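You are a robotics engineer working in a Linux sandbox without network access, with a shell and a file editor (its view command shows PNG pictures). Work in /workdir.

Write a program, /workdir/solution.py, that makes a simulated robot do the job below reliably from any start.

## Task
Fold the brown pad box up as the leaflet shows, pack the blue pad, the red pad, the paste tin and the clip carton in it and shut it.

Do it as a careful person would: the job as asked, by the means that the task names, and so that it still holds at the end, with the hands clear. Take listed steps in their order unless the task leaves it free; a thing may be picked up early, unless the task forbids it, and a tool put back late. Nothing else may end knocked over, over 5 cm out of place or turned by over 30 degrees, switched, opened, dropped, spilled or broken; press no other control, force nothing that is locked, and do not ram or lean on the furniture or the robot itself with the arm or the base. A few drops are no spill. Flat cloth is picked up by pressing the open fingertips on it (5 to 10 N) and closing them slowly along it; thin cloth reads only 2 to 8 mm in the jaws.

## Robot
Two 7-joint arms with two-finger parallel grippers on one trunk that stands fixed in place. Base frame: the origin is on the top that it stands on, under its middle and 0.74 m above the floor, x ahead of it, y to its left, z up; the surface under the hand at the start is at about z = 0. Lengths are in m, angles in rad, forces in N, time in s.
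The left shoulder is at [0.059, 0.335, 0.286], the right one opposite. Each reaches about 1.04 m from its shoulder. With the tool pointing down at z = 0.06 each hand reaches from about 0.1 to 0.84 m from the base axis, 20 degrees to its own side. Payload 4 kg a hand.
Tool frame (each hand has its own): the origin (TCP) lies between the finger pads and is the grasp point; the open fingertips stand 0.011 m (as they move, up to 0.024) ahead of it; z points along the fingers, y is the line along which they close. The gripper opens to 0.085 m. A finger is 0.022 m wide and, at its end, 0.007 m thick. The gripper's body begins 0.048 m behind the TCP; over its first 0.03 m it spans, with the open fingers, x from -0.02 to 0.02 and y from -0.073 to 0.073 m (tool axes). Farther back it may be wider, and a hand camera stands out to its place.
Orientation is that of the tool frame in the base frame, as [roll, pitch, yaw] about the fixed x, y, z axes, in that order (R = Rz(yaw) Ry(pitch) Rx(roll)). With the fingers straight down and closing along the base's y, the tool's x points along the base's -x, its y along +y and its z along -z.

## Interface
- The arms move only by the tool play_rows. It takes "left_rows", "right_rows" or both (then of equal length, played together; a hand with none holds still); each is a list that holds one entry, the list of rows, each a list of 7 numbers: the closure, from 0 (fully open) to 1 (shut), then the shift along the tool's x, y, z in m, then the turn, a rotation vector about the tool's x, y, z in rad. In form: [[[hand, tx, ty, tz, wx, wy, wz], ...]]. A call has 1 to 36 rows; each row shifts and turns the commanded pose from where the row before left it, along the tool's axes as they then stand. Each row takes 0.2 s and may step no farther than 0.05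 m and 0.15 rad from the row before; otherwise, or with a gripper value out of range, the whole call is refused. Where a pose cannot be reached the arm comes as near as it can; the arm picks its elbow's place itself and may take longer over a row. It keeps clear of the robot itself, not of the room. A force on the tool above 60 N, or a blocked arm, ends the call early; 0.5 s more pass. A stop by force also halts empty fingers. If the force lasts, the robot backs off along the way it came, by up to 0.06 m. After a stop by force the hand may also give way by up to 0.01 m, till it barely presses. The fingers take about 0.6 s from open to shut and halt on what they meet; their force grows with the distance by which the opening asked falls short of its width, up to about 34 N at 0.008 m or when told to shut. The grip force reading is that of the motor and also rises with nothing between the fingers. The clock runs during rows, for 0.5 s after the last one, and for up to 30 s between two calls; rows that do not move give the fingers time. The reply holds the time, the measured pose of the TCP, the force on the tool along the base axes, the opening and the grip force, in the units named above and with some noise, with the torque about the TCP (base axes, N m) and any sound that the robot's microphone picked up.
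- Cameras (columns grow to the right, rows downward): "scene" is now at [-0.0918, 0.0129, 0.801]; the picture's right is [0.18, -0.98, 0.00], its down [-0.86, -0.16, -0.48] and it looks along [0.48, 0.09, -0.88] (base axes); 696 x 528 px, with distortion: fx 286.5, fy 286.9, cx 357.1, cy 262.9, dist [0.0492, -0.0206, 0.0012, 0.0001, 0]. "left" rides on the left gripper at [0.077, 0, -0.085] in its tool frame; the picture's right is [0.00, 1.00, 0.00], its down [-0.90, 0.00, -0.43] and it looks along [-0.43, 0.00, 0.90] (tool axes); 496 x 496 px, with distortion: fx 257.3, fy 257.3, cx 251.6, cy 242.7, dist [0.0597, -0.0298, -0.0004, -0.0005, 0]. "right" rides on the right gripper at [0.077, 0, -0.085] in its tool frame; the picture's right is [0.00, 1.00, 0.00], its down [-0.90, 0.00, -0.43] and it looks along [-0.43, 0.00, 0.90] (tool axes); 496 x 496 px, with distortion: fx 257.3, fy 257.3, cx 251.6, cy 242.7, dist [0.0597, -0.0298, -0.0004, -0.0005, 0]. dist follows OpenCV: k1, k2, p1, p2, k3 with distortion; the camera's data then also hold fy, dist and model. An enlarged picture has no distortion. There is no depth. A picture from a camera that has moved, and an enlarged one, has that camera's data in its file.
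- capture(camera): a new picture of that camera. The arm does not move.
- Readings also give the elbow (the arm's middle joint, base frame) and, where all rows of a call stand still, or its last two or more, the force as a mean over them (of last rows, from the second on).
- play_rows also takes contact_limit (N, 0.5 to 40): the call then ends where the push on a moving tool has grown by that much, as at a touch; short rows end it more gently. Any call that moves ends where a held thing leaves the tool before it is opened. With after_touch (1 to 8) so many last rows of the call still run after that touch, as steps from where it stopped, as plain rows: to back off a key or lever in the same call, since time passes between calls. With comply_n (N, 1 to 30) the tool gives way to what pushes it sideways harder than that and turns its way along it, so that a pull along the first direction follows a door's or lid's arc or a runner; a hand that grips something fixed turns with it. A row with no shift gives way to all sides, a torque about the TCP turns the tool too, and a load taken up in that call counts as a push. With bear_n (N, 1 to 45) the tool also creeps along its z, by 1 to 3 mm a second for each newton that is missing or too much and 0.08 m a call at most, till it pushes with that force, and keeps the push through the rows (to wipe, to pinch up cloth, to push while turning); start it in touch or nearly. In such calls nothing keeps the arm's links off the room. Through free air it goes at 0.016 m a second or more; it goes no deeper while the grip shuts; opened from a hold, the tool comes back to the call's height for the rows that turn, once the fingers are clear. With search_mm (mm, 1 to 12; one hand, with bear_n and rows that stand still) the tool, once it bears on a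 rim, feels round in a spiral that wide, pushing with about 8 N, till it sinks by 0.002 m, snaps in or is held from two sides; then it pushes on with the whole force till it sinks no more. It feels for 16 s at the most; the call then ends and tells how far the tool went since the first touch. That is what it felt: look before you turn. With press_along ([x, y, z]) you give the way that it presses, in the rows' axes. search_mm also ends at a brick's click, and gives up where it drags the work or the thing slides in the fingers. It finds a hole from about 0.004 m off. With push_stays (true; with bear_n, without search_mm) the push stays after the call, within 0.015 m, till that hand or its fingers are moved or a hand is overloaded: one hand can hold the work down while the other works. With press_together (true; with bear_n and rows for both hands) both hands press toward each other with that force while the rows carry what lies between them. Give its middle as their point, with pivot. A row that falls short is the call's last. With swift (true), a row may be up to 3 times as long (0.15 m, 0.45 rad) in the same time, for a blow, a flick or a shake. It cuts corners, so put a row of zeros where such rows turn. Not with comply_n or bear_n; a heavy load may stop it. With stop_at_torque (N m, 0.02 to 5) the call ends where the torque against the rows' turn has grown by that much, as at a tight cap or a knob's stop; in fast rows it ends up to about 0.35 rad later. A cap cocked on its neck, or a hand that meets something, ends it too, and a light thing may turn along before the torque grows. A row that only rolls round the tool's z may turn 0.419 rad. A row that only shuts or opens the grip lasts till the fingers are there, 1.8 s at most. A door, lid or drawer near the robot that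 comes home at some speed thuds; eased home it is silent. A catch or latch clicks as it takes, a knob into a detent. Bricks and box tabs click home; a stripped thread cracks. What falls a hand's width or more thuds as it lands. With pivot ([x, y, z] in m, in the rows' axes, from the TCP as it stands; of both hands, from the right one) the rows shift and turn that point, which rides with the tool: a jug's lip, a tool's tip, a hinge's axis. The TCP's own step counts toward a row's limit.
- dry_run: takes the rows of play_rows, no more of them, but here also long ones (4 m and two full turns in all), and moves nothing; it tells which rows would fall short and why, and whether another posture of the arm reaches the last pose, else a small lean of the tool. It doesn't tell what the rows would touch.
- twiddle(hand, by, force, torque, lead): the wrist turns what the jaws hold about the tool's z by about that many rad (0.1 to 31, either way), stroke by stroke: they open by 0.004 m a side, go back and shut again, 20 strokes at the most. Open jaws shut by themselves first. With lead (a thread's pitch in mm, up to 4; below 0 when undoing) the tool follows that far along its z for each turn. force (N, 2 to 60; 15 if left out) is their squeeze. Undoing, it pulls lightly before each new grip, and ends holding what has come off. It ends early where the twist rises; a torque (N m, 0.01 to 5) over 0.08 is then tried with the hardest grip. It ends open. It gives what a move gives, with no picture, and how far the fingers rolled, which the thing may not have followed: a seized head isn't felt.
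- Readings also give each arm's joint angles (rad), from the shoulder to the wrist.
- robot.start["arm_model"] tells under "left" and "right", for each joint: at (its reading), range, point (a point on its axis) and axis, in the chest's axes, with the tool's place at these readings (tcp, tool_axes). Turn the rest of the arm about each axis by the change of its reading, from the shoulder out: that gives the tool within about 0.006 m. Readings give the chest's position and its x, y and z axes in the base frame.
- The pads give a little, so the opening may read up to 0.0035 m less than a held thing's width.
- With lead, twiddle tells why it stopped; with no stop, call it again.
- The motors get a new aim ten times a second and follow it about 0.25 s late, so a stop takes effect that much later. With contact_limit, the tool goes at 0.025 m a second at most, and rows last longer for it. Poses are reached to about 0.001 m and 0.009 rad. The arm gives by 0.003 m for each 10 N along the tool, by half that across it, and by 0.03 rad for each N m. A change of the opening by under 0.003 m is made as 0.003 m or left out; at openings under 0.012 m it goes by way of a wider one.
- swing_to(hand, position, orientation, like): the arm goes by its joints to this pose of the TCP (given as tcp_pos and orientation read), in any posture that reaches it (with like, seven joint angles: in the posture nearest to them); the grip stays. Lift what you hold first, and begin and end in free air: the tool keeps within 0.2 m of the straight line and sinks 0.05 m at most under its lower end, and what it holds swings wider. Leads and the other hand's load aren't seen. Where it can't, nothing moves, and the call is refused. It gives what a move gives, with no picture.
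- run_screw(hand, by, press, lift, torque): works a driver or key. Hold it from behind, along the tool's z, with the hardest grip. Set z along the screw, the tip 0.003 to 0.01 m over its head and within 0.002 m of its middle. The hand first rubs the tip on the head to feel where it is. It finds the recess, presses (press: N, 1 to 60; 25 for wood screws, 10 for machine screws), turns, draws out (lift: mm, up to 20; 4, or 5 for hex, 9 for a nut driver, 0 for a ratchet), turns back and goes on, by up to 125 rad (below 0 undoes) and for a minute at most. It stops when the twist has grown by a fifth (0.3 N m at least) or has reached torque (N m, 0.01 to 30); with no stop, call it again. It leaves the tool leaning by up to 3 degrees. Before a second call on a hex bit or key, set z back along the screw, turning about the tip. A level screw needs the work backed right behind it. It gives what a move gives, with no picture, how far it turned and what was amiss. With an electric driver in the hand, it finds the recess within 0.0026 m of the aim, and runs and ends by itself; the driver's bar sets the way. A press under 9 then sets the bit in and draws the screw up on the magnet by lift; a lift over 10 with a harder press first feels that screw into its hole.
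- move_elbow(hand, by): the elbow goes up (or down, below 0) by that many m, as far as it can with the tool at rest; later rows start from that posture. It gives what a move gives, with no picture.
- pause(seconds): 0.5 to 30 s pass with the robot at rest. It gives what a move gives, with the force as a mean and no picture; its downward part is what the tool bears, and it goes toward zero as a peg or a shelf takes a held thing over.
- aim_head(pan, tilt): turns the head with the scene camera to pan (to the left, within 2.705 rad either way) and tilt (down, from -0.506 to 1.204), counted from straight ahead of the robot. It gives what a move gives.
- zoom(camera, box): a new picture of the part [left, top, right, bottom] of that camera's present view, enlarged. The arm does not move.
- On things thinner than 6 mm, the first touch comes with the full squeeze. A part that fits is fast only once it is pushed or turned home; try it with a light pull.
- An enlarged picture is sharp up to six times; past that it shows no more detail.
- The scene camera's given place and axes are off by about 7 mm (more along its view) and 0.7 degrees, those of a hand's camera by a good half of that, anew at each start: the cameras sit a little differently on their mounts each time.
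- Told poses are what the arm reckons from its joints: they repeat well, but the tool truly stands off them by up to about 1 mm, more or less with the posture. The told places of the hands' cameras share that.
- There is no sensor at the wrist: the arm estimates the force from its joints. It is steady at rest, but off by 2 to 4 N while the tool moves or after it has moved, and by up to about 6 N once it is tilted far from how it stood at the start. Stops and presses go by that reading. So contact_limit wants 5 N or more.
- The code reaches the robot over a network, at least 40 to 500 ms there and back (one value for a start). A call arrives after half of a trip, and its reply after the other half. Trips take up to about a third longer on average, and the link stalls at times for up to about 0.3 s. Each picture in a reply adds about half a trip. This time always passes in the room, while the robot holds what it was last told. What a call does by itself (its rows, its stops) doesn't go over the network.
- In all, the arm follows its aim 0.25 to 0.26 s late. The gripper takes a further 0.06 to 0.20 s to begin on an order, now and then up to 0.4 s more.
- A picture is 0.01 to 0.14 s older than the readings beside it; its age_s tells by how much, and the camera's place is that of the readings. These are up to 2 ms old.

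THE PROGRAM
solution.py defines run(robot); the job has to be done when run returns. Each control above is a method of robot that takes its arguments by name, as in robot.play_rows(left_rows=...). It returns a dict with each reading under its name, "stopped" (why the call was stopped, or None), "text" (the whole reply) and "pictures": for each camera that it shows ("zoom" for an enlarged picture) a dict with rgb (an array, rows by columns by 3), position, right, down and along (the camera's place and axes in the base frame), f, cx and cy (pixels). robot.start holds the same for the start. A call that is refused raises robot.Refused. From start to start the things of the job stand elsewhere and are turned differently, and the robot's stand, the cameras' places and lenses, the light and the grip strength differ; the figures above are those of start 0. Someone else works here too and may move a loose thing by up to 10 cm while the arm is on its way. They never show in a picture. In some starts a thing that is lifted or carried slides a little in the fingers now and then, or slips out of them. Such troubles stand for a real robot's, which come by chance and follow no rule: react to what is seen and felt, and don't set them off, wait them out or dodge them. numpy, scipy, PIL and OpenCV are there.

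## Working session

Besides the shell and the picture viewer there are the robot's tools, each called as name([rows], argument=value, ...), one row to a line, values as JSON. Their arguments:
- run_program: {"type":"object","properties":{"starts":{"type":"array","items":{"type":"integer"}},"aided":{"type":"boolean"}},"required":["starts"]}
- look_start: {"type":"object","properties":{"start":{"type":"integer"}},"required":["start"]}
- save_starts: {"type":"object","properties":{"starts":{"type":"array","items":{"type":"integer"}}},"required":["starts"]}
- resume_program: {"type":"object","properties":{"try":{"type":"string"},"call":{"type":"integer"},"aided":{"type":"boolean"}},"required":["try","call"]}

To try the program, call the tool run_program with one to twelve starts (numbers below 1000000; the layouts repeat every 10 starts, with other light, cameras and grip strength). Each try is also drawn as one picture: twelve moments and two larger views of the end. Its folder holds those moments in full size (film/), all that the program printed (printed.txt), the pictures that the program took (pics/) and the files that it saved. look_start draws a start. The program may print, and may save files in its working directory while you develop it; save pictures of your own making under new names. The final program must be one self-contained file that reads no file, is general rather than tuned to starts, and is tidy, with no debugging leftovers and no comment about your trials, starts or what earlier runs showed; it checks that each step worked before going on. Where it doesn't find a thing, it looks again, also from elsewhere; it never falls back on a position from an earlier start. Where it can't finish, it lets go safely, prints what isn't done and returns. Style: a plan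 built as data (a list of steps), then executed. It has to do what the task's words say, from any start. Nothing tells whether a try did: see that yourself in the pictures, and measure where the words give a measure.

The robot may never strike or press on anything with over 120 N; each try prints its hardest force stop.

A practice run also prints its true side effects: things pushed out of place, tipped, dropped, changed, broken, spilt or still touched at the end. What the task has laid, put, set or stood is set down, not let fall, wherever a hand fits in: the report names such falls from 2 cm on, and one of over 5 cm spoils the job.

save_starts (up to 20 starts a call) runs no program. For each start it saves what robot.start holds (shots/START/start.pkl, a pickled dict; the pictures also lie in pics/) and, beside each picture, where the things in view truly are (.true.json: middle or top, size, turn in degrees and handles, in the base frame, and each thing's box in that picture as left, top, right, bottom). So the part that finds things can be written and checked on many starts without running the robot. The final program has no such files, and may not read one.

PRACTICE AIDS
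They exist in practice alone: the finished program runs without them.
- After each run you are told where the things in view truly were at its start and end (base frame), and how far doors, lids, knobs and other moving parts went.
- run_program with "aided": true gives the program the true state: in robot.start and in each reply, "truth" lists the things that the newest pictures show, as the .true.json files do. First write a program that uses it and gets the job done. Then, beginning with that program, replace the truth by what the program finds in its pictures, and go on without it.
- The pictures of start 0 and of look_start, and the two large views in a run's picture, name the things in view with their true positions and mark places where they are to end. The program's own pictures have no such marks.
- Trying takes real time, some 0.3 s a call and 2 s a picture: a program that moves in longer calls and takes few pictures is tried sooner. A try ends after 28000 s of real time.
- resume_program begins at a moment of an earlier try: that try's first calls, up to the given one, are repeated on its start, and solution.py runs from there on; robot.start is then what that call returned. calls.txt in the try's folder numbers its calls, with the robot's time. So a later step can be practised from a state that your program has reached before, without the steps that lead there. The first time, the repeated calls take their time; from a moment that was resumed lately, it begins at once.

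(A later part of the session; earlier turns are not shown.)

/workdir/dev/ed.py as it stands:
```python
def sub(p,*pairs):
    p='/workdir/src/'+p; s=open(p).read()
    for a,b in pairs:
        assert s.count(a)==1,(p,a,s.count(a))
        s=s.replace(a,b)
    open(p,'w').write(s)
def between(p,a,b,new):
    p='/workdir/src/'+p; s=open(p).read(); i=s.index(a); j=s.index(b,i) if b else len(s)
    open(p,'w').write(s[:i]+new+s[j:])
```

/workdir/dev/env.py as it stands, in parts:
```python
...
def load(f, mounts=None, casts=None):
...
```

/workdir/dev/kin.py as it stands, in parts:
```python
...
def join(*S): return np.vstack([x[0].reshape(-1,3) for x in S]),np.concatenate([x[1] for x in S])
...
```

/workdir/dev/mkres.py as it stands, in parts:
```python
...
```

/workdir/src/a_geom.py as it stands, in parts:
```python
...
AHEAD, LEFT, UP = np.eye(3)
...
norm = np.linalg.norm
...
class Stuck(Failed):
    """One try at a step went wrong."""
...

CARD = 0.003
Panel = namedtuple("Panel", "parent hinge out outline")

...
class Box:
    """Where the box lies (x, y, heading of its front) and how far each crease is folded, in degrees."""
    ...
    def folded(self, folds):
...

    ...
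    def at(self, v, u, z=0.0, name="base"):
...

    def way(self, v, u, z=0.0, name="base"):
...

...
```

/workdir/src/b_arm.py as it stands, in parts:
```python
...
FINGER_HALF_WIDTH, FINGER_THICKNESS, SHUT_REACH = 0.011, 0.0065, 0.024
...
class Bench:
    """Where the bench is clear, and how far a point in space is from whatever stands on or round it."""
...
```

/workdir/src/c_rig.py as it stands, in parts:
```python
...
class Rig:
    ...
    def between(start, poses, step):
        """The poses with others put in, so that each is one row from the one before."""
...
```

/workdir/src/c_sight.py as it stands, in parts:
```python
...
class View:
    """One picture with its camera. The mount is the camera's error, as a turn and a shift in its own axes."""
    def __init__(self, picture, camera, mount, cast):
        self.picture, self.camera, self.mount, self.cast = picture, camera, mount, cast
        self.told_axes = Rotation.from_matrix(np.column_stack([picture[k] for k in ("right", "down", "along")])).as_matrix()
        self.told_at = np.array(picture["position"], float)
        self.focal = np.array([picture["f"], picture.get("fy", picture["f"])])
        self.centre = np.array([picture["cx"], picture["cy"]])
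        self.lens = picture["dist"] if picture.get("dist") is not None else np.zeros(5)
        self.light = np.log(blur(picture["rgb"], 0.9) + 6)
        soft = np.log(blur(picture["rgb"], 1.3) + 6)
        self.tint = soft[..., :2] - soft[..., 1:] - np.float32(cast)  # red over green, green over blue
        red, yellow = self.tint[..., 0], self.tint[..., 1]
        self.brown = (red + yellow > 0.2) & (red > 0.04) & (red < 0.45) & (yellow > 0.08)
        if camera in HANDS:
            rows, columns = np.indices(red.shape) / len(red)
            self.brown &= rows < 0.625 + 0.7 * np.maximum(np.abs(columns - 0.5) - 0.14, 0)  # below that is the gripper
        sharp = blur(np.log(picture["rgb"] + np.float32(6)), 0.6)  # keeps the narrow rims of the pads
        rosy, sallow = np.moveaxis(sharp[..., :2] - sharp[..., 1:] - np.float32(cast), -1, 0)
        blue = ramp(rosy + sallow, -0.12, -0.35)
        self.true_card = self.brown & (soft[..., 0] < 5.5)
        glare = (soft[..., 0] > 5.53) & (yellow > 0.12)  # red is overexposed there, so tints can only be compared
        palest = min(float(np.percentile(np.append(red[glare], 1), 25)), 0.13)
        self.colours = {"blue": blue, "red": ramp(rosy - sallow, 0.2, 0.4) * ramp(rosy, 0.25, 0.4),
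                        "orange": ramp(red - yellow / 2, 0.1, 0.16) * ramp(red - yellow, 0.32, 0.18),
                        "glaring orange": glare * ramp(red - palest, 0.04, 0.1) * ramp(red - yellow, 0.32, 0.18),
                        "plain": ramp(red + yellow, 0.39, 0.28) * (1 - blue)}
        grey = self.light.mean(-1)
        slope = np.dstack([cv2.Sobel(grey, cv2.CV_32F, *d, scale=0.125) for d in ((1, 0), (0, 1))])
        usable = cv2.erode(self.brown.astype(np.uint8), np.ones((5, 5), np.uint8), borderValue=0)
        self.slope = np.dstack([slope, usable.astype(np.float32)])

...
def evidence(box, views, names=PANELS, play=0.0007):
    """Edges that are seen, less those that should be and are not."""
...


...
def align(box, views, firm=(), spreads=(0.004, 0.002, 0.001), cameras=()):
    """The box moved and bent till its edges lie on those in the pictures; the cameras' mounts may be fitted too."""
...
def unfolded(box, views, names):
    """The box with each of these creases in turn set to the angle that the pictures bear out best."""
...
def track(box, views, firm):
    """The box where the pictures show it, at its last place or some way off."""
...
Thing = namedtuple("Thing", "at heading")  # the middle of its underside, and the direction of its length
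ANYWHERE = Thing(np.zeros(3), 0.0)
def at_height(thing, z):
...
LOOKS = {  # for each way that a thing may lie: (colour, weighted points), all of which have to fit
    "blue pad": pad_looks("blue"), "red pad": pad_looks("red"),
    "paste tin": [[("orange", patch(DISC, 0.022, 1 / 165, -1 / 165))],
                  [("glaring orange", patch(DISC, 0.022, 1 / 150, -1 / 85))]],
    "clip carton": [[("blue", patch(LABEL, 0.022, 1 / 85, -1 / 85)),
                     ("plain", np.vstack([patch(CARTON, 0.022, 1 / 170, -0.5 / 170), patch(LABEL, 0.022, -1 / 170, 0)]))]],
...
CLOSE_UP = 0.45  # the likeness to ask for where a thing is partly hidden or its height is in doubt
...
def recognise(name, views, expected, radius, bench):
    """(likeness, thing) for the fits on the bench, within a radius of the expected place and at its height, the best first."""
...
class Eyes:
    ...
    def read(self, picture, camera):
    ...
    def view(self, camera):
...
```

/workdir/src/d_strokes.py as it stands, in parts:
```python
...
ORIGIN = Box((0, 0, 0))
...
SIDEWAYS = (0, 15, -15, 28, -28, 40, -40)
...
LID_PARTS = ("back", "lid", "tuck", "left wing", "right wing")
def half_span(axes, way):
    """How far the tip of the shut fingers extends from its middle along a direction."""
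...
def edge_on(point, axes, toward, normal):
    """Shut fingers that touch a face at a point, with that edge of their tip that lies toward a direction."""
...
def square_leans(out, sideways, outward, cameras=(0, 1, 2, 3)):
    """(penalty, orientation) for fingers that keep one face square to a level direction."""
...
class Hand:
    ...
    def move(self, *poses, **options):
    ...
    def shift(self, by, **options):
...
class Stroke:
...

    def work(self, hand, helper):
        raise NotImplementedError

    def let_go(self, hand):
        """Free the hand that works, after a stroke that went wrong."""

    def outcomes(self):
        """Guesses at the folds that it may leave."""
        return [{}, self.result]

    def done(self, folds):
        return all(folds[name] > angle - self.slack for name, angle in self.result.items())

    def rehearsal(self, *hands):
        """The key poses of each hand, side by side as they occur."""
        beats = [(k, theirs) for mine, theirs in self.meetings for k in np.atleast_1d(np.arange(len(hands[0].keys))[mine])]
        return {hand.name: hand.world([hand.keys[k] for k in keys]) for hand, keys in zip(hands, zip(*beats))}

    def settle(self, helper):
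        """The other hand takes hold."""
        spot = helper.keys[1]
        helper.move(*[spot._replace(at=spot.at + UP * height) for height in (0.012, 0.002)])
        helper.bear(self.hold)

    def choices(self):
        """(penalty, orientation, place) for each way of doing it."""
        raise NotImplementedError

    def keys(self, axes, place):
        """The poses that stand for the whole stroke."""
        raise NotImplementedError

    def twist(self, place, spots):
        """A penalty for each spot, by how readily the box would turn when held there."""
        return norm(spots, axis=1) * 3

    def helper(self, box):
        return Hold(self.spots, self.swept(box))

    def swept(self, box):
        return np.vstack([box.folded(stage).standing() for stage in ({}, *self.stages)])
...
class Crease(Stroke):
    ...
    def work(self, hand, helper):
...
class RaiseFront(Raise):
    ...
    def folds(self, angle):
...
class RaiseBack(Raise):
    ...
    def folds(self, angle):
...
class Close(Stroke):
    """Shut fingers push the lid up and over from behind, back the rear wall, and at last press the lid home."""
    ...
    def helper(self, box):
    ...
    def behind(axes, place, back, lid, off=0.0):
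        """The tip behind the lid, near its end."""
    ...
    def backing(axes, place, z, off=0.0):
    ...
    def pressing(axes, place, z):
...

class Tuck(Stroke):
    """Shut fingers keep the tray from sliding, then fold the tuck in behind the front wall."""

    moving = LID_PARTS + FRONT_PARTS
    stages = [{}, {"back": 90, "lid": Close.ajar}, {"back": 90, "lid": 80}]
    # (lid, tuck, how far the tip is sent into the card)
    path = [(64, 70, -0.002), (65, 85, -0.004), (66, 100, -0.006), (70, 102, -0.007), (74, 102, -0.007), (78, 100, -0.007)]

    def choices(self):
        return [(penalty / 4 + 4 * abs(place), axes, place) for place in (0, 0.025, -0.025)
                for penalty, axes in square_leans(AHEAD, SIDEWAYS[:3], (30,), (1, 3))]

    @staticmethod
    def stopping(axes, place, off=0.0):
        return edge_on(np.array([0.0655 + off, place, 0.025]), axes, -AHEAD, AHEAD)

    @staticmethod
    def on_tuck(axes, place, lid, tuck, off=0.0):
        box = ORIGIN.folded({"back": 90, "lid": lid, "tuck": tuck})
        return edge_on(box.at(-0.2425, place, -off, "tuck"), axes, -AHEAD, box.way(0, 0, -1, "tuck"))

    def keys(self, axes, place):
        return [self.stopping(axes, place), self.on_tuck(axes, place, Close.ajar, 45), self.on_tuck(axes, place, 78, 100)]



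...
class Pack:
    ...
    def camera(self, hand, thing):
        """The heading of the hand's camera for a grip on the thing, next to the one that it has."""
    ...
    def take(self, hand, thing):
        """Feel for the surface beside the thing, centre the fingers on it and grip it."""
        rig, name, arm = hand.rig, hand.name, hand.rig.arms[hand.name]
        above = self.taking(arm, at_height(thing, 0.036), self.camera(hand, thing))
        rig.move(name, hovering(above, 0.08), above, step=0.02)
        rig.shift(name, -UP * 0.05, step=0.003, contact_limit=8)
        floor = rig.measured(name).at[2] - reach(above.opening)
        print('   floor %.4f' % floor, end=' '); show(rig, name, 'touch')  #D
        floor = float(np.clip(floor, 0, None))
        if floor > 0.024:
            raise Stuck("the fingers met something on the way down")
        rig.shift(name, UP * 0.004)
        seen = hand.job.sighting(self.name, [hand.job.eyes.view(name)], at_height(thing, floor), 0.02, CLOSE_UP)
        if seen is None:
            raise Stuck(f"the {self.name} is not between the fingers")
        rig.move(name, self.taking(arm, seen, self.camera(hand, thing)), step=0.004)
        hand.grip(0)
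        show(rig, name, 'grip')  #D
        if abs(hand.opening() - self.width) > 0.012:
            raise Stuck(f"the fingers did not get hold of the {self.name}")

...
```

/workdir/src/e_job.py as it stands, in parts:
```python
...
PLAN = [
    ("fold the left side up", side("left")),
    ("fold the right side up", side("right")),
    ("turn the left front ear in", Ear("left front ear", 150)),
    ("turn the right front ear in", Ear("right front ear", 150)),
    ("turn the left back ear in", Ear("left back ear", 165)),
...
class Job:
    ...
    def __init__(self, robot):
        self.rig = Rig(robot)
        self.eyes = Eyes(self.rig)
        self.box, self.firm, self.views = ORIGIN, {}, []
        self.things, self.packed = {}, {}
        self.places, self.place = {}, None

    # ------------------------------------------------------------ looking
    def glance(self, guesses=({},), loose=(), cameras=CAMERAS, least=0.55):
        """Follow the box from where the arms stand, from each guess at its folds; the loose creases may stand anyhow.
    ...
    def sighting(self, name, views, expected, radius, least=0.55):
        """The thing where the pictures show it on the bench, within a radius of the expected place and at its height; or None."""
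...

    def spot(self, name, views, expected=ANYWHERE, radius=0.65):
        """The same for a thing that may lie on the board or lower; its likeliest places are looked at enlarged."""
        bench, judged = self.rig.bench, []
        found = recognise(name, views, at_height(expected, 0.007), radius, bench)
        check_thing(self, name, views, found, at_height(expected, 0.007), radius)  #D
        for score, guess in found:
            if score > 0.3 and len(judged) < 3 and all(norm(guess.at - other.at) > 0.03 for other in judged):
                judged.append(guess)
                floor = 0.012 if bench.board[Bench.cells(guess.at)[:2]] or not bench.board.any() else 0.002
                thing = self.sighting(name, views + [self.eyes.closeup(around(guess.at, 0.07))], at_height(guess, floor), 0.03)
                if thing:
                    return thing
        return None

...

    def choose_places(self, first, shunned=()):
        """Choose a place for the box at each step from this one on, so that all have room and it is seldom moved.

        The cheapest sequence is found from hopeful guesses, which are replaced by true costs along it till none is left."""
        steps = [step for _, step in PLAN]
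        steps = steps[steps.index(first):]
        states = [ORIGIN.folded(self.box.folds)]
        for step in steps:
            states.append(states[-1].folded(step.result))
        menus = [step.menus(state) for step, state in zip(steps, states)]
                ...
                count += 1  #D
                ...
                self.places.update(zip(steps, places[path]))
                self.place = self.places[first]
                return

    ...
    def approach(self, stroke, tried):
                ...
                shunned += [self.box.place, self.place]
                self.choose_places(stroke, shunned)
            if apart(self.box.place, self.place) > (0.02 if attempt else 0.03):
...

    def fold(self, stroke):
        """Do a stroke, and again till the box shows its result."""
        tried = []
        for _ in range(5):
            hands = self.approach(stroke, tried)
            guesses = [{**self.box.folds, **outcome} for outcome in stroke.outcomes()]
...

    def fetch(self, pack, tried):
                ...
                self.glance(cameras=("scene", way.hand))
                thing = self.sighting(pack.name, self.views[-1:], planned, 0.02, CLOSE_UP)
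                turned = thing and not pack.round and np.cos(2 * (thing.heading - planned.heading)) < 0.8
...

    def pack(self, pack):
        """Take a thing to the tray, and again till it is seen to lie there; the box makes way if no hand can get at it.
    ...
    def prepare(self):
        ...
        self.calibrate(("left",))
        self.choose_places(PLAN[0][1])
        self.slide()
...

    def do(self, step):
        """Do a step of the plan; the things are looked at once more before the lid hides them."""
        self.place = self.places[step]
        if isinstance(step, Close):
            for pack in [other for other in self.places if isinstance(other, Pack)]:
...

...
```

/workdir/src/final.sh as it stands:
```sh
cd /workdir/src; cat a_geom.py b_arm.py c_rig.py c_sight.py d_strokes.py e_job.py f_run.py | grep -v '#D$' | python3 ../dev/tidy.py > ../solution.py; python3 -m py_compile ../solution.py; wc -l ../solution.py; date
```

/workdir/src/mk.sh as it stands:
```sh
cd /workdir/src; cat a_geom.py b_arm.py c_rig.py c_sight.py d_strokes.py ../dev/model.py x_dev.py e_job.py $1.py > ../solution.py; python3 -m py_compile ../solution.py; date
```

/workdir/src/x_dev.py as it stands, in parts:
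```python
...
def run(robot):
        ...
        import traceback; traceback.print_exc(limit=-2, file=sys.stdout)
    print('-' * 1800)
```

```bash
cd /workdir; cat > /tmp/tin2.py <<'EOF'
import sys,glob,pickle,cv2,numpy as np
src=''.join(open('/workdir/src/'+f).read() for f in ('a_geom.py','b_arm.py','c_rig.py','c_sight.py'))
exec(src)
from multiprocessing import Pool
def one(f):
    s=pickle.load(open(f,'rb'))
    if not s['judged'] or s['judged'][0]!='paste tin' or 'paste tin' not in s['truth'] or len(s['judged'])<4: return []
    t=s['truth']['paste tin']; name,at,radius,heading=s['judged']
    if radius>0.3 or not s['state']['bench']: return []
    vs=[View(dict(p,rgb=cv2.imdecode(p['rgb'],1)),cam,s['mounts'][cam],s['casts'][cam]) for cam,p in s['pics']]
    fo=recognise(name,vs,Thing(at,heading),radius,Bench(*s['state']['bench']))
    e=[norm(th.at[:2]-t['centre'][:2]) for _,th in fo]
    return [(f[14:],radius,len(vs),max([a for (a,_),d in zip(fo,e) if d<0.012],default=0),max([a for (a,_),d in zip(fo,e) if d>=0.02],default=0),e[0] if e else 0,norm(at[:2]-t['centre'][:2]))]
if __name__=='__main__':
    fs=sorted({r[0] for r in pickle.load(open('/tmp/tin.pkl','rb'))})
    with Pool(2) as P: R=sum(P.map(one,fs,8),[])
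    pickle.dump(R,open(sys.argv[1],'wb')); print(len(R))
EOF
time python3 /tmp/tin2.py /tmp/a.pkl
cd dev; cat > /tmp/e.py <<'EOF'
from ed import *
sub('c_sight.py',
 ('''        self.true_card = self.brown & (soft[..., 0] < 5.5)
        glare = (soft[..., 0] > 5.53) & (yellow > 0.12)  # red is overexposed there, so tints can only be compared
''','''        # Where red is overexposed, tints can only be compared; the level at which it is cut off differs by camera.
        bright = soft[..., 0] > max(np.percentile(soft[..., 0], 99.5) - 0.05, 5.3)
        self.true_card, glare = self.brown & ~bright, bright & (yellow > 0.12)
'''))
EOF
PYTHONPATH=. python3 /tmp/e.py;  time python3 /tmp/tin2.py /tmp/b.pkl; python3 - <<'EOF'
import pickle,numpy as np
A,B=(pickle.load(open(f'/tmp/{k}.pkl','rb')) for k in 'ab')
for a,b in zip(A,B):
    if (min(a[3],b[3])<0.6 or max(a[4],b[4])>0.4) and a[6]<a[1]: print(a[0][:26],a[1],a[2],'true %.2f->%.2f false %.2f->%.2f err %.0f'%(a[3],b[3],a[4],b[4],b[5]*1e3))
EOF
```

```text
323
323
060_start33/snap_0588_thin 0.15 3 true 0.00->0.00 false 0.10->0.10 err 141
060_start33/snap_0593_thin 0.2 3 true 0.90->0.90 false 0.63->0.69 err 2
060_start43/snap_0619_thin 0.15 3 true 0.34->0.34 false 0.00->0.00 err 6
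060_start43/snap_0630_thin 0.02 1 true 0.25->0.53 false 0.00->0.00 err 2
060_start45/snap_0752_thin 0.03 4 true 0.00->0.54 false 0.21->0.21 err 17
060_start45/snap_0779_thin 0.15 3 true 0.88->0.88 false 0.64->0.64 err 4
060_start57/snap_0723_thin 0.15 3 true 0.00->0.00 false 0.00->0.00 err 17
060_start57/snap_0737_thin 0.02 1 true 0.53->0.88 false 0.00->0.00 err 2
062_start44/snap_0615_thin 0.15 3 true 0.88->0.88 false 0.54->0.54 err 2
062_start44/snap_0616_thin 0.03 4 true 0.83->0.83 false 0.56->0.56 err 1
062_start46/snap_0623_thin 0.15 3 true 0.89->0.89 false 0.70->0.74 err 3
062_start46/snap_0692_thin 0.15 3 true 0.83->0.83 false 0.45->0.43 err 2
065_start115/snap_0618_thi 0.02 1 true 0.43->0.82 false 0.00->0.00 err 2
068_start103/snap_0739_thi 0.15 3 true 0.45->0.70 false 0.00->0.08 err 3
068_start103/snap_0740_thi 0.03 4 true 0.45->0.69 false 0.00->0.00 err 3
068_start109/snap_0582_thi 0.15 3 true 0.82->0.82 false 0.63->0.63 err 2
068_start109/snap_0625_thi 0.15 3 true 0.82->0.82 false 0.51->0.51 err 2
068_start118/snap_0904_thi 0.15 3 true 0.00->0.00 false 0.00->0.00 err 21
068_start118/snap_0935_thi 0.15 3 true 0.81->0.81 false 0.74->0.74 err 4
068_start118/snap_0982_thi 0.15 3 true 0.91->0.91 false 0.73->0.73 err 2
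068_start122/snap_0551_thi 0.15 3 true 0.88->0.88 false 0.52->0.53 err 2
068_start122/snap_0578_thi 0.15 3 true 0.90->0.90 false 0.74->0.74 err 4
068_start122/snap_0621_thi 0.15 3 true 0.88->0.88 false 0.73->0.73 err 6
070_start200/snap_0546_thi 0.15 3 true 0.84->0.84 false 0.67->0.67 err 2
070_start203/snap_0687_thi 0.15 3 true 0.90->0.90 false 0.00->0.53 err 0
075_start143/snap_0631_thi 0.02 1 true 0.07->0.87 false 0.00->0.00 err 1
075_start143/snap_0647_thi 0.02 1 true 0.00->0.79 false 0.00->0.00 err 2
075_start143/snap_0655_thi 0.15 3 true 0.49->0.76 false 0.06->0.26 err 2
075_start143/snap_0656_thi 0.03 4 true 0.49->0.78 false 0.00->0.00 err 1
075_start143/snap_0669_thi 0.02 1 true 0.12->0.84 false 0.00->0.00 err 1
075_start143/snap_0685_thi 0.02 1 true 0.00->0.78 false 0.00->0.00 err 2
075_start143/snap_0693_thi 0.15 3 true 0.55->0.76 false 0.10->0.26 err 2
075_start143/snap_0694_thi 0.03 4 true 0.54->0.79 false 0.00->0.00 err 2
075_start143/snap_0699_thi 0.2 3 true 0.92->0.92 false 0.08->0.55 err 2
075_start143/snap_0707_thi 0.02 1 true 0.09->0.72 false 0.00->0.00 err 2
075_start143/snap_0715_thi 0.15 3 true 0.53->0.64 false 0.09->0.09 err 3
075_start143/snap_0716_thi 0.03 4 true 0.54->0.73 false 0.08->0.08 err 1
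075_start143/snap_0721_thi 0.2 3 true 0.92->0.92 false 0.07->0.51 err 2
075_start143/snap_0730_thi 0.02 1 true 0.02->0.86 false 0.00->0.00 err 1
075_start143/snap_0738_thi 0.15 3 true 0.54->0.79 false 0.05->0.18 err 2
075_start143/snap_0739_thi 0.03 4 true 0.54->0.85 false 0.00->0.00 err 1
075_start143/snap_0744_thi 0.2 3 true 0.91->0.91 false 0.08->0.52 err 2
075_start143/snap_0753_thi 0.02 1 true 0.00->0.77 false 0.00->0.00 err 2
075_start143/snap_0761_thi 0.15 3 true 0.51->0.75 false 0.00->0.27 err 2
075_start143/snap_0762_thi 0.03 4 true 0.51->0.77 false 0.00->0.00 err 1
075_start143/snap_0767_thi 0.2 3 true 0.91->0.91 false 0.07->0.47 err 2
075_start143/snap_0776_thi 0.02 1 true 0.04->0.69 false 0.00->0.00 err 1
075_start143/snap_0784_thi 0.15 3 true 0.55->0.70 false 0.06->0.06 err 3
075_start143/snap_0785_thi 0.03 4 true 0.55->0.73 false 0.00->0.00 err 1
075_start143/snap_0790_thi 0.2 3 true 0.91->0.91 false 0.10->0.44 err 2
075_start143/snap_0798_thi 0.02 1 true 0.03->0.83 false 0.00->0.00 err 0
075_start143/snap_0817_thi 0.02 1 true 0.07->0.83 false 0.00->0.00 err 1
075_start143/snap_0833_thi 0.02 1 true 0.05->0.71 false 0.00->0.00 err 1
075_start143/snap_0841_thi 0.15 3 true 0.56->0.62 false 0.12->0.12 err 3
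075_start143/snap_0842_thi 0.03 4 true 0.55->0.74 false 0.00->0.00 err 1
075_start143/snap_0849_thi 0.02 1 true 0.06->0.64 false 0.00->0.00 err 1
075_start145/snap_0852_thi 0.15 3 true 0.00->0.47 false 0.00->0.00 err 9
075_start145/snap_0853_thi 0.03 4 true 0.00->0.00 false 0.45->0.45 err 27
075_start145/snap_0858_thi 0.2 3 true 0.87->0.87 false 0.39->0.42 err 3
075_start145/snap_0884_thi 0.15 3 true 0.89->0.89 false 0.66->0.66 err 4
075_start147/snap_0727_thi 0.15 3 true 0.00->0.00 false 0.14->0.14 err 68
075_start148/snap_0877_thi 0.15 3 true 0.64->0.64 false 0.00->0.70 err 22
real	1m4.064s
user	1m58.448s
sys	0m5.357s

real	1m7.883s
user	2m4.362s
sys	0m4.881s
```

```bash
cd /workdir/dev; cat > /tmp/e.py <<'EOF'
from ed import *
between('d_strokes.py', '    def work(self, hand, helper):\n        rear, front = (hand.axes', 'class Tuck(Stroke):', '''    def work(self, hand, helper):
        self.bring_over(hand, helper, np.clip(hand.job.box.folds["tuck"], 40, 55))
        self.tuck_in(hand, helper)

    def bring_over(self, hand, helper, tuck):
        """Bring the lid ajar over the tray, with the helper on its tuck and the hand behind the back wall."""
        rear = hand.axes, hand.place
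        # The tip starts low, so that it draws the lid up: the least push toward the hinge would buckle it.
        back, lid = max(hand.job.box.folds["back"] - 6, 10), hand.job.box.folds["lid"]
        hand.move(hand.keys[1], self.behind(*rear, back, lid, 0.032), step=0.02)
        hand.move(*[self.behind(*rear, a, lid, np.interp(a - back, (0, 15), (0.01, 0))) for a in np.linspace(back, 90, 13)],
                  *[self.behind(*rear, 90, a) for a in np.linspace(lid, 30, 6)[1:]], step=0.02)
        Tuck.stand_off(helper)
        hand.move(*[self.behind(*rear, 90, a) for a in np.linspace(30, self.ajar, 10)])
        self.check_ajar(hand.job, {"back": 90, "lid": self.ajar})
        Tuck.take_over(helper, self.ajar, tuck)
        hand.move(self.behind(*rear, 90, self.ajar, 0.008), self.backing(*rear, 0.08, 0.015),
                  self.backing(*rear, 0.028, 0.015), step=0.02)

    def check_ajar(self, job, folds):
        job.glance([{}, folds], least=0.45)
        if job.box.folds["back"] < 75 or job.box.folds["lid"] > self.ajar + 15:
            raise Stuck("the lid does not stand ready to be tucked in")

    def tuck_in(self, hand, helper):
        rear = hand.axes, hand.place
        hand.move(self.backing(*rear, 0.028, -0.003), step=0.005)
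        for spot in Tuck.path:
            helper.move(Tuck.on_tuck(helper.axes, helper.place, *spot), step=0.004)
        helper.shift(AHEAD * 0.001)
        hand.move(self.backing(*rear, 0.028, 0.006), self.backing(*rear, 0.075, 0.006),
                  self.pressing(*rear, 0.075), self.pressing(*rear, 0.056))
        helper.shift((0.03, 0, 0.005))
        hand.move(self.pressing(*rear, 0.043), step=0.002)
        hand.move(self.pressing(*rear, 0.055), step=0.003)


class Reclose(Close):
    """A lid that has sprung open again is folded too far to be pushed: its wings would come down on the ears.

    So the fingers push the back wall itself, and the lid rides over with it."""

    stages = [{}, {"back": 90}, *Close.stages[-2:]]
    meetings = ((slice(0, 3), 1), (2, 2), (2, 3), (3, 3))

    def choices(self):
        return [(penalty / 3 + 4 * abs(place), axes, place) for place in (0, 0.025, -0.025)
                for penalty, axes in square_leans(-AHEAD, SIDEWAYS[:5], (0, 10, 20))]

    def keys(self, axes, place):
        return [self.backing(axes, place, 0.024, off) for off in (0.05, 0)] + [self.pressing(axes, place, 0.056)]

    def bring_over(self, hand, helper, tuck):
        hand.move(hand.keys[1], step=0.02)
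        hand.move(hand.keys[2], step=0.004, contact_limit=20)
        Tuck.stand_off(helper)
        self.check_ajar(hand.job, {"back": 90})
        Tuck.take_over(helper, hand.job.box.folds["lid"], tuck)


''')
sub('d_strokes.py',
 ('''    def done(self, folds):
        """With the lid down, a flap''', '''    def suited(self, folds):
        return Reclose() if folds["lid"] > 25 else self

    def outcomes(self):
        """A lid that is not caught springs back, less so where its wings stick between the sides."""
        return super().outcomes() + [{"back": back, "lid": 47, "tuck": 55} for back in (52, 70, 88)]

    def done(self, folds):
        """With the lid down, a flap'''),
 ('''    def outcomes(self):
        """Guesses at the folds''', '''    def suited(self, folds):
        """The stroke that does this one's work on a box with these folds."""
        return self

    def outcomes(self):
        """Guesses at the folds'''),
 ('''        box = ORIGIN.folded({"back": 90, "lid": lid, "tuck": tuck})
        return edge_on(box.at(-0.2425, place, -off, "tuck"), axes, -AHEAD, box.way(0, 0, -1, "tuck"))
''', '''        """The tip on the tuck, but never so low that it could hook behind the front wall."""
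        box = ORIGIN.folded({"back": 90, "lid": lid, "tuck": tuck})
        pose = edge_on(box.at(-0.2425, place, -off, "tuck"), axes, -AHEAD, box.way(0, 0, -1, "tuck"))
        lowest = pose.at[2] + axes[2, 2] * SHUT_REACH - half_span(axes, UP)
        return pose._replace(at=pose.at + UP * max(WALL_TOP - lowest, 0))

    @staticmethod
    def stand_off(helper):
        helper.move(Tuck.stopping(helper.axes, helper.place, 0.06))

    @staticmethod
    def take_over(helper, lid, tuck):
        """Come down on the tuck from where the helper stands off, and hold the lid ajar by it."""
        front = helper.axes, helper.place
        out, over = Tuck.stopping(*front, 0.06), Tuck.on_tuck(*front, lid, tuck, 0.012)
        helper.move(out._replace(at=np.append(out.at[:2], over.at[2])), over,
                    Tuck.on_tuck(*front, Close.ajar + 2, tuck + 10), step=0.015)
'''),
 ('''        seen = hand.job.sighting(self.name, [hand.job.eyes.view(name)], at_height(thing, floor), 0.02, CLOSE_UP)
''', '''        seen = hand.job.confirm(self.name, hand.job.eyes.view(name), at_height(thing, floor))
'''),
)
sub('a_geom.py', ("CARD = 0.003\n", "CARD, WALL_TOP = 0.003, 0.0465\n"))
sub('e_job.py',
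 ('''        self.things, self.packed = {}, {}
        self.places, self.place = {}, None
''', '''        self.things, self.packed, self.misses = {}, {}, dict.fromkeys(LOOKS, 0)
        self.step, self.places, self.place = PLAN[0][1], {}, None
'''),
 ('''    def spot(self, name, views, expected=ANYWHERE, radius=0.65):
        """The same for a thing that may lie on the board or lower; its likeliest places are looked at enlarged."""
''', '''    def confirm(self, name, view, expected):
        """The thing as a hand's camera shows it. Where that keeps missing what the head has just seen, the head is trusted."""
        thing = self.sighting(name, [view], expected, 0.02, CLOSE_UP)
        self.misses[name] += thing is None
        return thing or (expected if self.misses[name] > 3 else None)

    def spot(self, name, views, expected=ANYWHERE, radius=0.65):
        """A thing that may lie on the board or lower, or None; its likeliest places are looked at enlarged."""
'''),
 ("thing = self.sighting(pack.name, self.views[-1:], planned, 0.02, CLOSE_UP)", "thing = self.confirm(pack.name, self.views[-1], planned)"),
 ('''    def choose_places(self, first, shunned=()):
        """Choose a place for the box at each step from this one on,''', '''    def choose_places(self, shunned=()):
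        """Choose a place for the box at each step from the present one on,'''),
 ("steps = steps[steps.index(first):]", "steps = steps[steps.index(self.step):]"),
 ("self.place = self.places[first]", "self.place = self.places[self.step]"),
 ("self.choose_places(stroke, shunned)", "self.choose_places(shunned)"),
 ("self.choose_places(PLAN[0][1])", "self.choose_places()"),
 ('''    def fold(self, stroke):
        """Do a stroke, and again till the box shows its result."""
        tried = []
        for _ in range(5):
''', '''    def fold(self, step):
        """Do a stroke, and again till the box shows its result."""
        tried = []
        for _ in range(5):
            stroke = step.suited(self.box.folds)
'''),
 ("        self.place = self.places[step]\n", "        self.step, self.place = step, self.places[step]\n"),
)
EOF
PYTHONPATH=. python3 /tmp/e.py; sed -n '/^def make_menu/,$p' ../src/b_arm.py
cat > /tmp/c.py <<'EOF'
import sys,glob,pickle,cv2,numpy as np
exec(''.join(open('/workdir/src/'+f).read() for f in ('a_geom.py','b_arm.py','c_rig.py','c_sight.py','d_strokes.py')))
for f in sys.argv[1:]:
    s=pickle.load(open(f,'rb'))
    views=[View(dict(p,rgb=cv2.imdecode(p['rgb'],1)),cam,s['mounts'][cam],s['casts'][cam]) for cam,p in s['pics']]
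    box=Box(s['place'],s['folds']); st=Close()
    fits=[track(box.folded(g),views,s['firm']) for g in st.outcomes()]
    fits+=[align(unfolded(fit,views,st.moving),views,s['firm']) for fit in fits]
    print(f[-34:],[round(s['truth']['%s'%k]['now']) for k in ('back wall','lid','lid flap') if k in s['truth']],*['%s %.0f|'%([round(x.folds[k]) for k in LID_PARTS[:3]],evidence(x,views)) for x in fits])
EOF
cd ..; ls runs/075_start148/snap_0989* runs/075_start148/snap_0995* runs/075_start148/snap_10[12]*; python3 /tmp/c.py runs/075_start148/snap_{0989,0995,1019,1026}_look.pkl runs/075_start140/snap_0657_look.pkl runs/075_start141/snap_0665_look.pkl runs/075_start145/snap_0978_look.pkl runs/075_start147/snap_0854_look.pkl
```

```text
def make_menu(options, obstacles=()):
    """The options in which the hand clears the bench and, at each key pose, (points, how many spheres may touch)."""
    at = np.array([[key.at for key in option.keys] for option in options])
    axes = np.array([[key.axes for key in option.keys] for option in options])
    shapes = np.array([hand_spheres(key.opening)[0] for key in options[0].keys])
    centres = at[:, :, None] + shapes @ np.swapaxes(axes, -1, -2)
    clear = (centres[..., 2] - HAND_RADII)[..., FINGERTIPS:].min((1, 2))
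    for k, (points, first) in enumerate(obstacles):
        clear = np.minimum(clear, 2 * gap(centres[:, k, first:], HAND_RADII[first:], points, 0.002))
    kept = np.flatnonzero(clear > 0)
    return Menu([options[i] for i in kept], at[kept], axes[kept], centres[kept], clear[kept])


def placed(menu, box):
    """A menu that was made in the box's own frame, for the place where the box lies."""
    rotation, shift = box.frame()
    return menu._replace(at=menu.at @ rotation.T + shift, axes=rotation @ menu.axes,
                         centres=menu.centres @ rotation.T + shift)


def ways(arms, hand, menu, bench, now=None, most=None, tried=()):
    """The options that this hand can carry out, each in its two best postures, the cheapest first."""
    if not menu:
        return []
    arm = arms[hand]
    fixed = MAST + [arms[OTHER[hand]].column]
    wrist = menu.at - menu.axes[..., 2] * arm.hand
    clear = np.minimum(menu.clear, to_capsules(menu.centres, HAND_RADII, fixed + [arm.column]).min(1))
    clear = np.min([clear, arm.fence(menu.centres).min(1),
                    bench.room(menu.centres[..., menu.first:, :], HAND_RADII[menu.first:]).min(1)], 0)
    alive = np.flatnonzero((clear > 0) & (arm.elbow(wrist, 0.0)[1].min(1) > 0.04))
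    if not len(alive):
        return []
    wrist, axes = wrist[alive, None], menu.axes[alive, None]
    elbow, _ = arm.elbow(wrist, SWIVELS[:, None, None])
    links = arm.links(elbow, wrist)
    room = np.min([to_capsules(links, LINK_RADII, fixed), bench.room(links, LINK_RADII), arm.fence(links),
                   links[..., 2].min(-1) - 0.12], (0, -1))
    joints = arm.inverse(elbow, wrist, axes)
    joints[..., 1:, :] = joints[..., :1, :] + np.cumsum(wrap(np.diff(joints, axis=-2)), -2)
    margin = np.minimum(joints - arm.low, arm.high - joints).min((-1, -2))
    cost = (np.array([menu.options[i].penalty for i in alive])[:, None] + 0.3 * np.abs(SWIVELS)
            + tightness(np.minimum(clear[alive, None], room))
            + np.where(margin < 0.04, np.inf, 1.5 * np.maximum(1 - margin / 0.3, 0) ** 2)
            + np.abs(np.diff(joints, axis=-2)).max((-1, -2), initial=0.8) - 0.8)
    if now is not None:
        cost = cost + 0.12 * np.abs(joints[..., 0, :] - now).max(-1)
    for way in tried:
        cost = cost + (way.hand == hand) * np.exp(-norm(joints[..., 0, :] - way.joints, axis=-1) ** 2 / 0.5)
    bend, cost = cost.argmin(0), cost.min(0)
    cost[cost > np.sort(cost, 1)[:, 1:2]] = np.inf
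    order = np.argsort(cost, None)[:np.isfinite(cost).sum()]
    if most and len(order) > most:
        order = np.append(order[:(most + 1) // 2], order[np.linspace((most + 1) // 2, len(order) - 1, most // 2, dtype=int)])
    return [Way(hand, menu.options[alive[n]], cost[n, s], joints[bend[n, s], n, s, 0],
                Pose(menu.at[alive[n], 0], menu.axes[alive[n], 0], menu.options[alive[n]].keys[0].opening),
                np.concatenate([menu.centres[alive[n]], links[n, s]], -2))
            for n, s in zip(*np.unravel_index(order, cost.shape))]


def pairs(workers, helpers, stroke, count=1):
    """The cheapest (cost, worker, helper) in which the two arms keep clear of each other."""
    found = []
    if not helpers:
        return found
    bodies = np.array([helper.centres for helper in helpers])
    costs = np.array([helper.cost for helper in helpers])
    spots = np.array([helper.option.place for helper in helpers])
    for worker in workers:
        total = costs + stroke.twist(worker.option.place, spots)
        limit = found[-1][0] - worker.cost if len(found) == count else np.inf
        for mine, theirs in stroke.meetings:
            near = np.flatnonzero(total < limit)
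            swept = worker.centres[mine].reshape(-1, 3)
            room = gap(bodies[near, theirs], BODY_RADII, swept, np.resize(BODY_RADII, len(swept)))
            total[near] += tightness(room - 0.016)
        if total.min() < limit:
            found.append((worker.cost + total.min(), worker, helpers[total.argmin()]))
            found = sorted(found, key=lambda pair: pair[0])[:count]
    return found

runs/075_start148/snap_0989_look.pkl
runs/075_start148/snap_0995_look.pkl
runs/075_start148/snap_1011_look.pkl
runs/075_start148/snap_1019_look.pkl
runs/075_start148/snap_1026_look.pkl
runs/075_start148/snap_1029_look.pkl
ns/075_start148/snap_0989_look.pkl [73, 60, 65] [87, 59, 49] 5| [92, 88, 89] 40| [53, 47, 52] -77| [69, 47, 55] 54| [84, 46, 58] 268| [88, 58, 49] 25| [94, 88, 74] 36| [107, 47, 52] -82| [69, 46, 66] 68| [83, 48, 29] 291|
ns/075_start148/snap_0995_look.pkl [52, 48, 65] [86, 62, 50] 31| [91, 92, 87] 200| [52, 48, 59] 357| [64, 52, 55] 165| [89, 49, 55] 51| [85, 18, 51] 102| [92, -4, 77] 270| [52, 49, 59] 361| [63, 38, 60] 235| [52, 50, 51] 341|
ns/075_start148/snap_1019_look.pkl [71, 64, 65] [91, -4, 74] 184| [91, 90, 87] 204| [52, 46, 55] 188| [71, 45, 55] 202| [87, 50, 56] 197| [107, 24, 27] 199| [93, 92, 70] 179| [64, 74, 50] 305| [71, 65, 63] 347| [87, 100, 59] 185|
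ns/075_start148/snap_1026_look.pkl [71, 47, 65] [91, 90, 88] 227| [91, 91, 87] 275| [51, 48, 59] 346| [69, 48, 55] 180| [92, 43, 53] 159| [98, 83, 108] 200| [97, 98, 89] 293| [50, 49, 59] 349| [50, 48, 77] 348| [55, 44, 49] 270|
ns/075_start140/snap_0657_look.pkl [87, 91, 88] [87, 63, 48] 141| [87, 93, 87] 307| [57, 48, 55] -10| [75, 47, 55] 35| [87, 50, 55] 141| [87, 93, 63] 315| [87, 93, 54] 330| [89, 91, 54] 314| [86, 93, 54] 325| [87, 92, 44] 304|
ns/075_start141/snap_0665_look.pkl [87, 92, 87] [88, 67, 47] 176| [87, 92, 87] 331| [56, 48, 55] -5| [72, 49, 55] 11| [86, 44, 54] 125| [87, 92, 56] 367| [87, 92, 56] 386| [104, 75, 81] 292| [87, 93, 56] 373| [87, 93, 55] 392|
ns/075_start145/snap_0978_look.pkl [87, 94, 85] [87, 63, 53] 158| [89, 93, 87] 361| [56, 50, 55] 17| [73, 47, 55] 37| [88, 47, 56] 175| [88, 94, 63] 404| [89, 93, 64] 398| [88, 94, 63] 394| [87, 96, 61] 394| [88, 94, 63] 403|
ns/075_start147/snap_0854_look.pkl [87, 94, 85] [92, 65, 45] 123| [90, 92, 87] 411| [54, 48, 55] 59| [77, 46, 55] 94| [90, 45, 58] 131| [91, 89, 68] 438| [91, 89, 87] 412| [90, 93, 63] 431| [90, 91, 66] 439| [90, 92, 81] 431|
```

```bash
cd /workdir/dev; grep -c refused ../runs/075_start148/printed.txt; sed -n '993,998p' ../runs/075_start148/calls.txt | cut -c1-100; sed -i "s/^    print('-' \* 1800)/    print('-' * 1500 * (not hasattr(sys, 'short')))/" ../src/x_dev.py; python3 mkres.py 075_start148 995 "sys.short = 1; MUTE.update(PANELS); MUTE.difference_update(('back','lid','tuck','left wing','right wing')); job.step = s = PLAN[17][1]; job.look(s.outcomes(), s.moving); job.place = job.box.place
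job.fold(s); job.leave(); job.look(); MUTE.clear(); show(job.rig, 'left', 'END')"
```

```text
0
993 1721.2 s capture
994 1721.7 s capture
995 1722.3 s zoom
996 1736.6 s swing_to
997 1745.2 s swing_to
998 1749.1 s swing_to
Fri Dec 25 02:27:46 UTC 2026
/workdir/runs/075_start148/snap_0995_look.pkl
```

resume_program(try="075_start148", call=995, aided=true)

```text
start 148: the program ran to its end; ended at 1726 s after 4 calls; force stops 0; side effects: none; picture: runs/076_start148/film.png
truly, at the start (base frame, m): brown pad box middle [0.072, -0.135, 0.002], turned 48.0 degrees; blue pad middle [0.359, -0.025, 0.021], turned 52.0 degrees; brown pad box inside top [0.071, -0.134, 0.003], turned 48.0 degrees; red pad middle [0.3, 0.024, 0.021], turned 47.0 degrees; paste tin middle [0.239, 0.075, 0.023], turned 58.0 degrees; clip carton middle [0.181, 0.123, 0.023], turned 54.0 degrees; pad kit board middle [0.27, 0.05, 0.006], turned 50.0 degrees; brown pad box right front ear middle [0.232, -0.09, 0.002], turned to -0.0 degrees (shut 90.0, open 0.0); brown pad box inner wall middle [0.172, -0.226, 0.002], turned to -0.0 degrees (shut 90.0, open 0.0); brown pad box right side middle [0.167, -0.031, 0.002], turned to 0.0 degrees (shut 90.0, open 0.0); brown pad box wall top middle [0.154, -0.209, 0.002], turned to -0.0 degrees (shut 90.0, open 0.0)
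truly, at the end (base frame, m): brown pad box middle [-0.163, -0.181, 0.002], turned 133.0 degrees; blue pad middle [-0.149, -0.24, 0.012], turned -46.0 degrees; brown pad box inside top [-0.164, -0.182, 0.003], turned 133.0 degrees; red pad middle [-0.222, -0.162, 0.012], turned 133.0 degrees; paste tin middle [-0.182, -0.122, 0.014], turned 56.0 degrees; clip carton middle [-0.122, -0.192, 0.014], turned -46.0 degrees; brown pad box lid flap middle [-0.198, -0.214, 0.161], turned to 34.3 degrees (shut 90.0, open 0.0); brown pad box lid middle [-0.218, -0.233, 0.093], turned to 52.1 degrees (shut 90.0, open 0.0); brown pad box left lid wing middle [-0.129, -0.304, 0.092], turned to 97.9 degrees (shut 90.0, open 0.0); beige shorts middle [-0.429, -0.531, 0.036], its own corners (two of the hem, then the upper outer ends) [[-0.403, -0.575, 0.001], [-0.323, -0.488, 0.001], [-0.392, -0.401, 0.004], [-0.513, -0.491, 0.002]], the middle of its top edge [-0.39, -0.464, 0.001], 17% lying open; brown pad box inner wall middle [-0.084, -0.107, 0.042], turned to 29.9 degrees (shut 90.0, open 0.0); brown pad box left back ear middle [-0.143, -0.294, 0.024], turned to 84.4 degrees (shut 90.0, open 0.0); brown pad box right lid wing middle [-0.285, -0.139, 0.092], turned to 90.8 degrees (shut 90.0, open 0.0); brown pad box wall top middle [-0.085, -0.107, 0.018], turned to 43.2 degrees (shut 90.0, open 0.0); brown pad box back wall middle [-0.219, -0.234, 0.019], turned to 52.0 degrees (shut 90.0, open 0.0); pad kit board middle [0.27, 0.05, 0.006], turned 50.0 degrees
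truly, parts that move: brown pad box right front ear turns from 90 (shut) to 0 (open) degrees: -0 at the start, -61 to 147.6 on the way, 75.8 at the end; brown pad box inner wall turns from 90 (shut) to 0 (open) degrees: -0 at the start, -6.8 to 75 on the way, 29.9 at the end; brown pad box right side turns from 90 (shut) to 0 (open) degrees: 0 at the start, 0 to 156.9 on the way, 87.6 at the end; brown pad box wall top turns from 90 (shut) to 0 (open) degrees: -0 at the start, -0.1 to 123.8 on the way, 43.2 at the end; brown pad box back wall turns from 90 (shut) to 0 (open) degrees: -0 at the start, -0.2 to 90.8 on the way, 52 at the end; brown pad box right back ear turns from 90 (shut) to 0 (open) degrees: 0 at the start, -65.6 to 162.9 on the way, 85 at the end; brown pad box lid turns from 90 (shut) to 0 (open) degrees: -0 at the start, -0.5 to 91.1 on the way, 52.1 at the end; brown pad box front wall turns from 90 (shut) to 0 (open) degrees: -0 at the start, -0.1 to 93.3 on the way, 17.6 at the end
   SEE 0.62 err [-1.6 -0.4  0.1] moved 0.026 | [57, 47, 43, 104, 66] 179 #999
Traceback (most recent call last):
  File "solution.py", line 1384, in menu
    return make_menu(options, self.obstacles(box))
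  File "solution.py", line 387, in make_menu
    clear = np.minimum(clear, 2 * gap(centres[:, k, first:], HAND_RADII[first:], points, 0.002))
                                      ~~~~~~~^^^^^^^^^^^^^^
IndexError: index 4 is out of bounds for axis 1 with size 4
```

```bash
cd /workdir/dev; python3 - <<'EOF'
from ed import *
sub('d_strokes.py', ('stages = [{}, {"back": 90}, *Close.stages[-2:]]', 'stages = [{}, {"back": 90}, {"back": 90, "lid": 90}]'))
EOF
python3 mkres.py 070_start200 594 "sys.short = 1; MUTE.update(PANELS); MUTE.difference_update(('back','lid','tuck','left wing','right wing')); job.step = s = PLAN[17][1]; job.look(loose=('tuck',)); job.place = job.box.place
job.fold(s); job.leave(); job.look(); MUTE.clear(); show(job.rig, 'left', 'END')"
```

```text
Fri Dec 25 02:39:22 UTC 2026
/workdir/runs/070_start200/snap_0574_look.pkl
```

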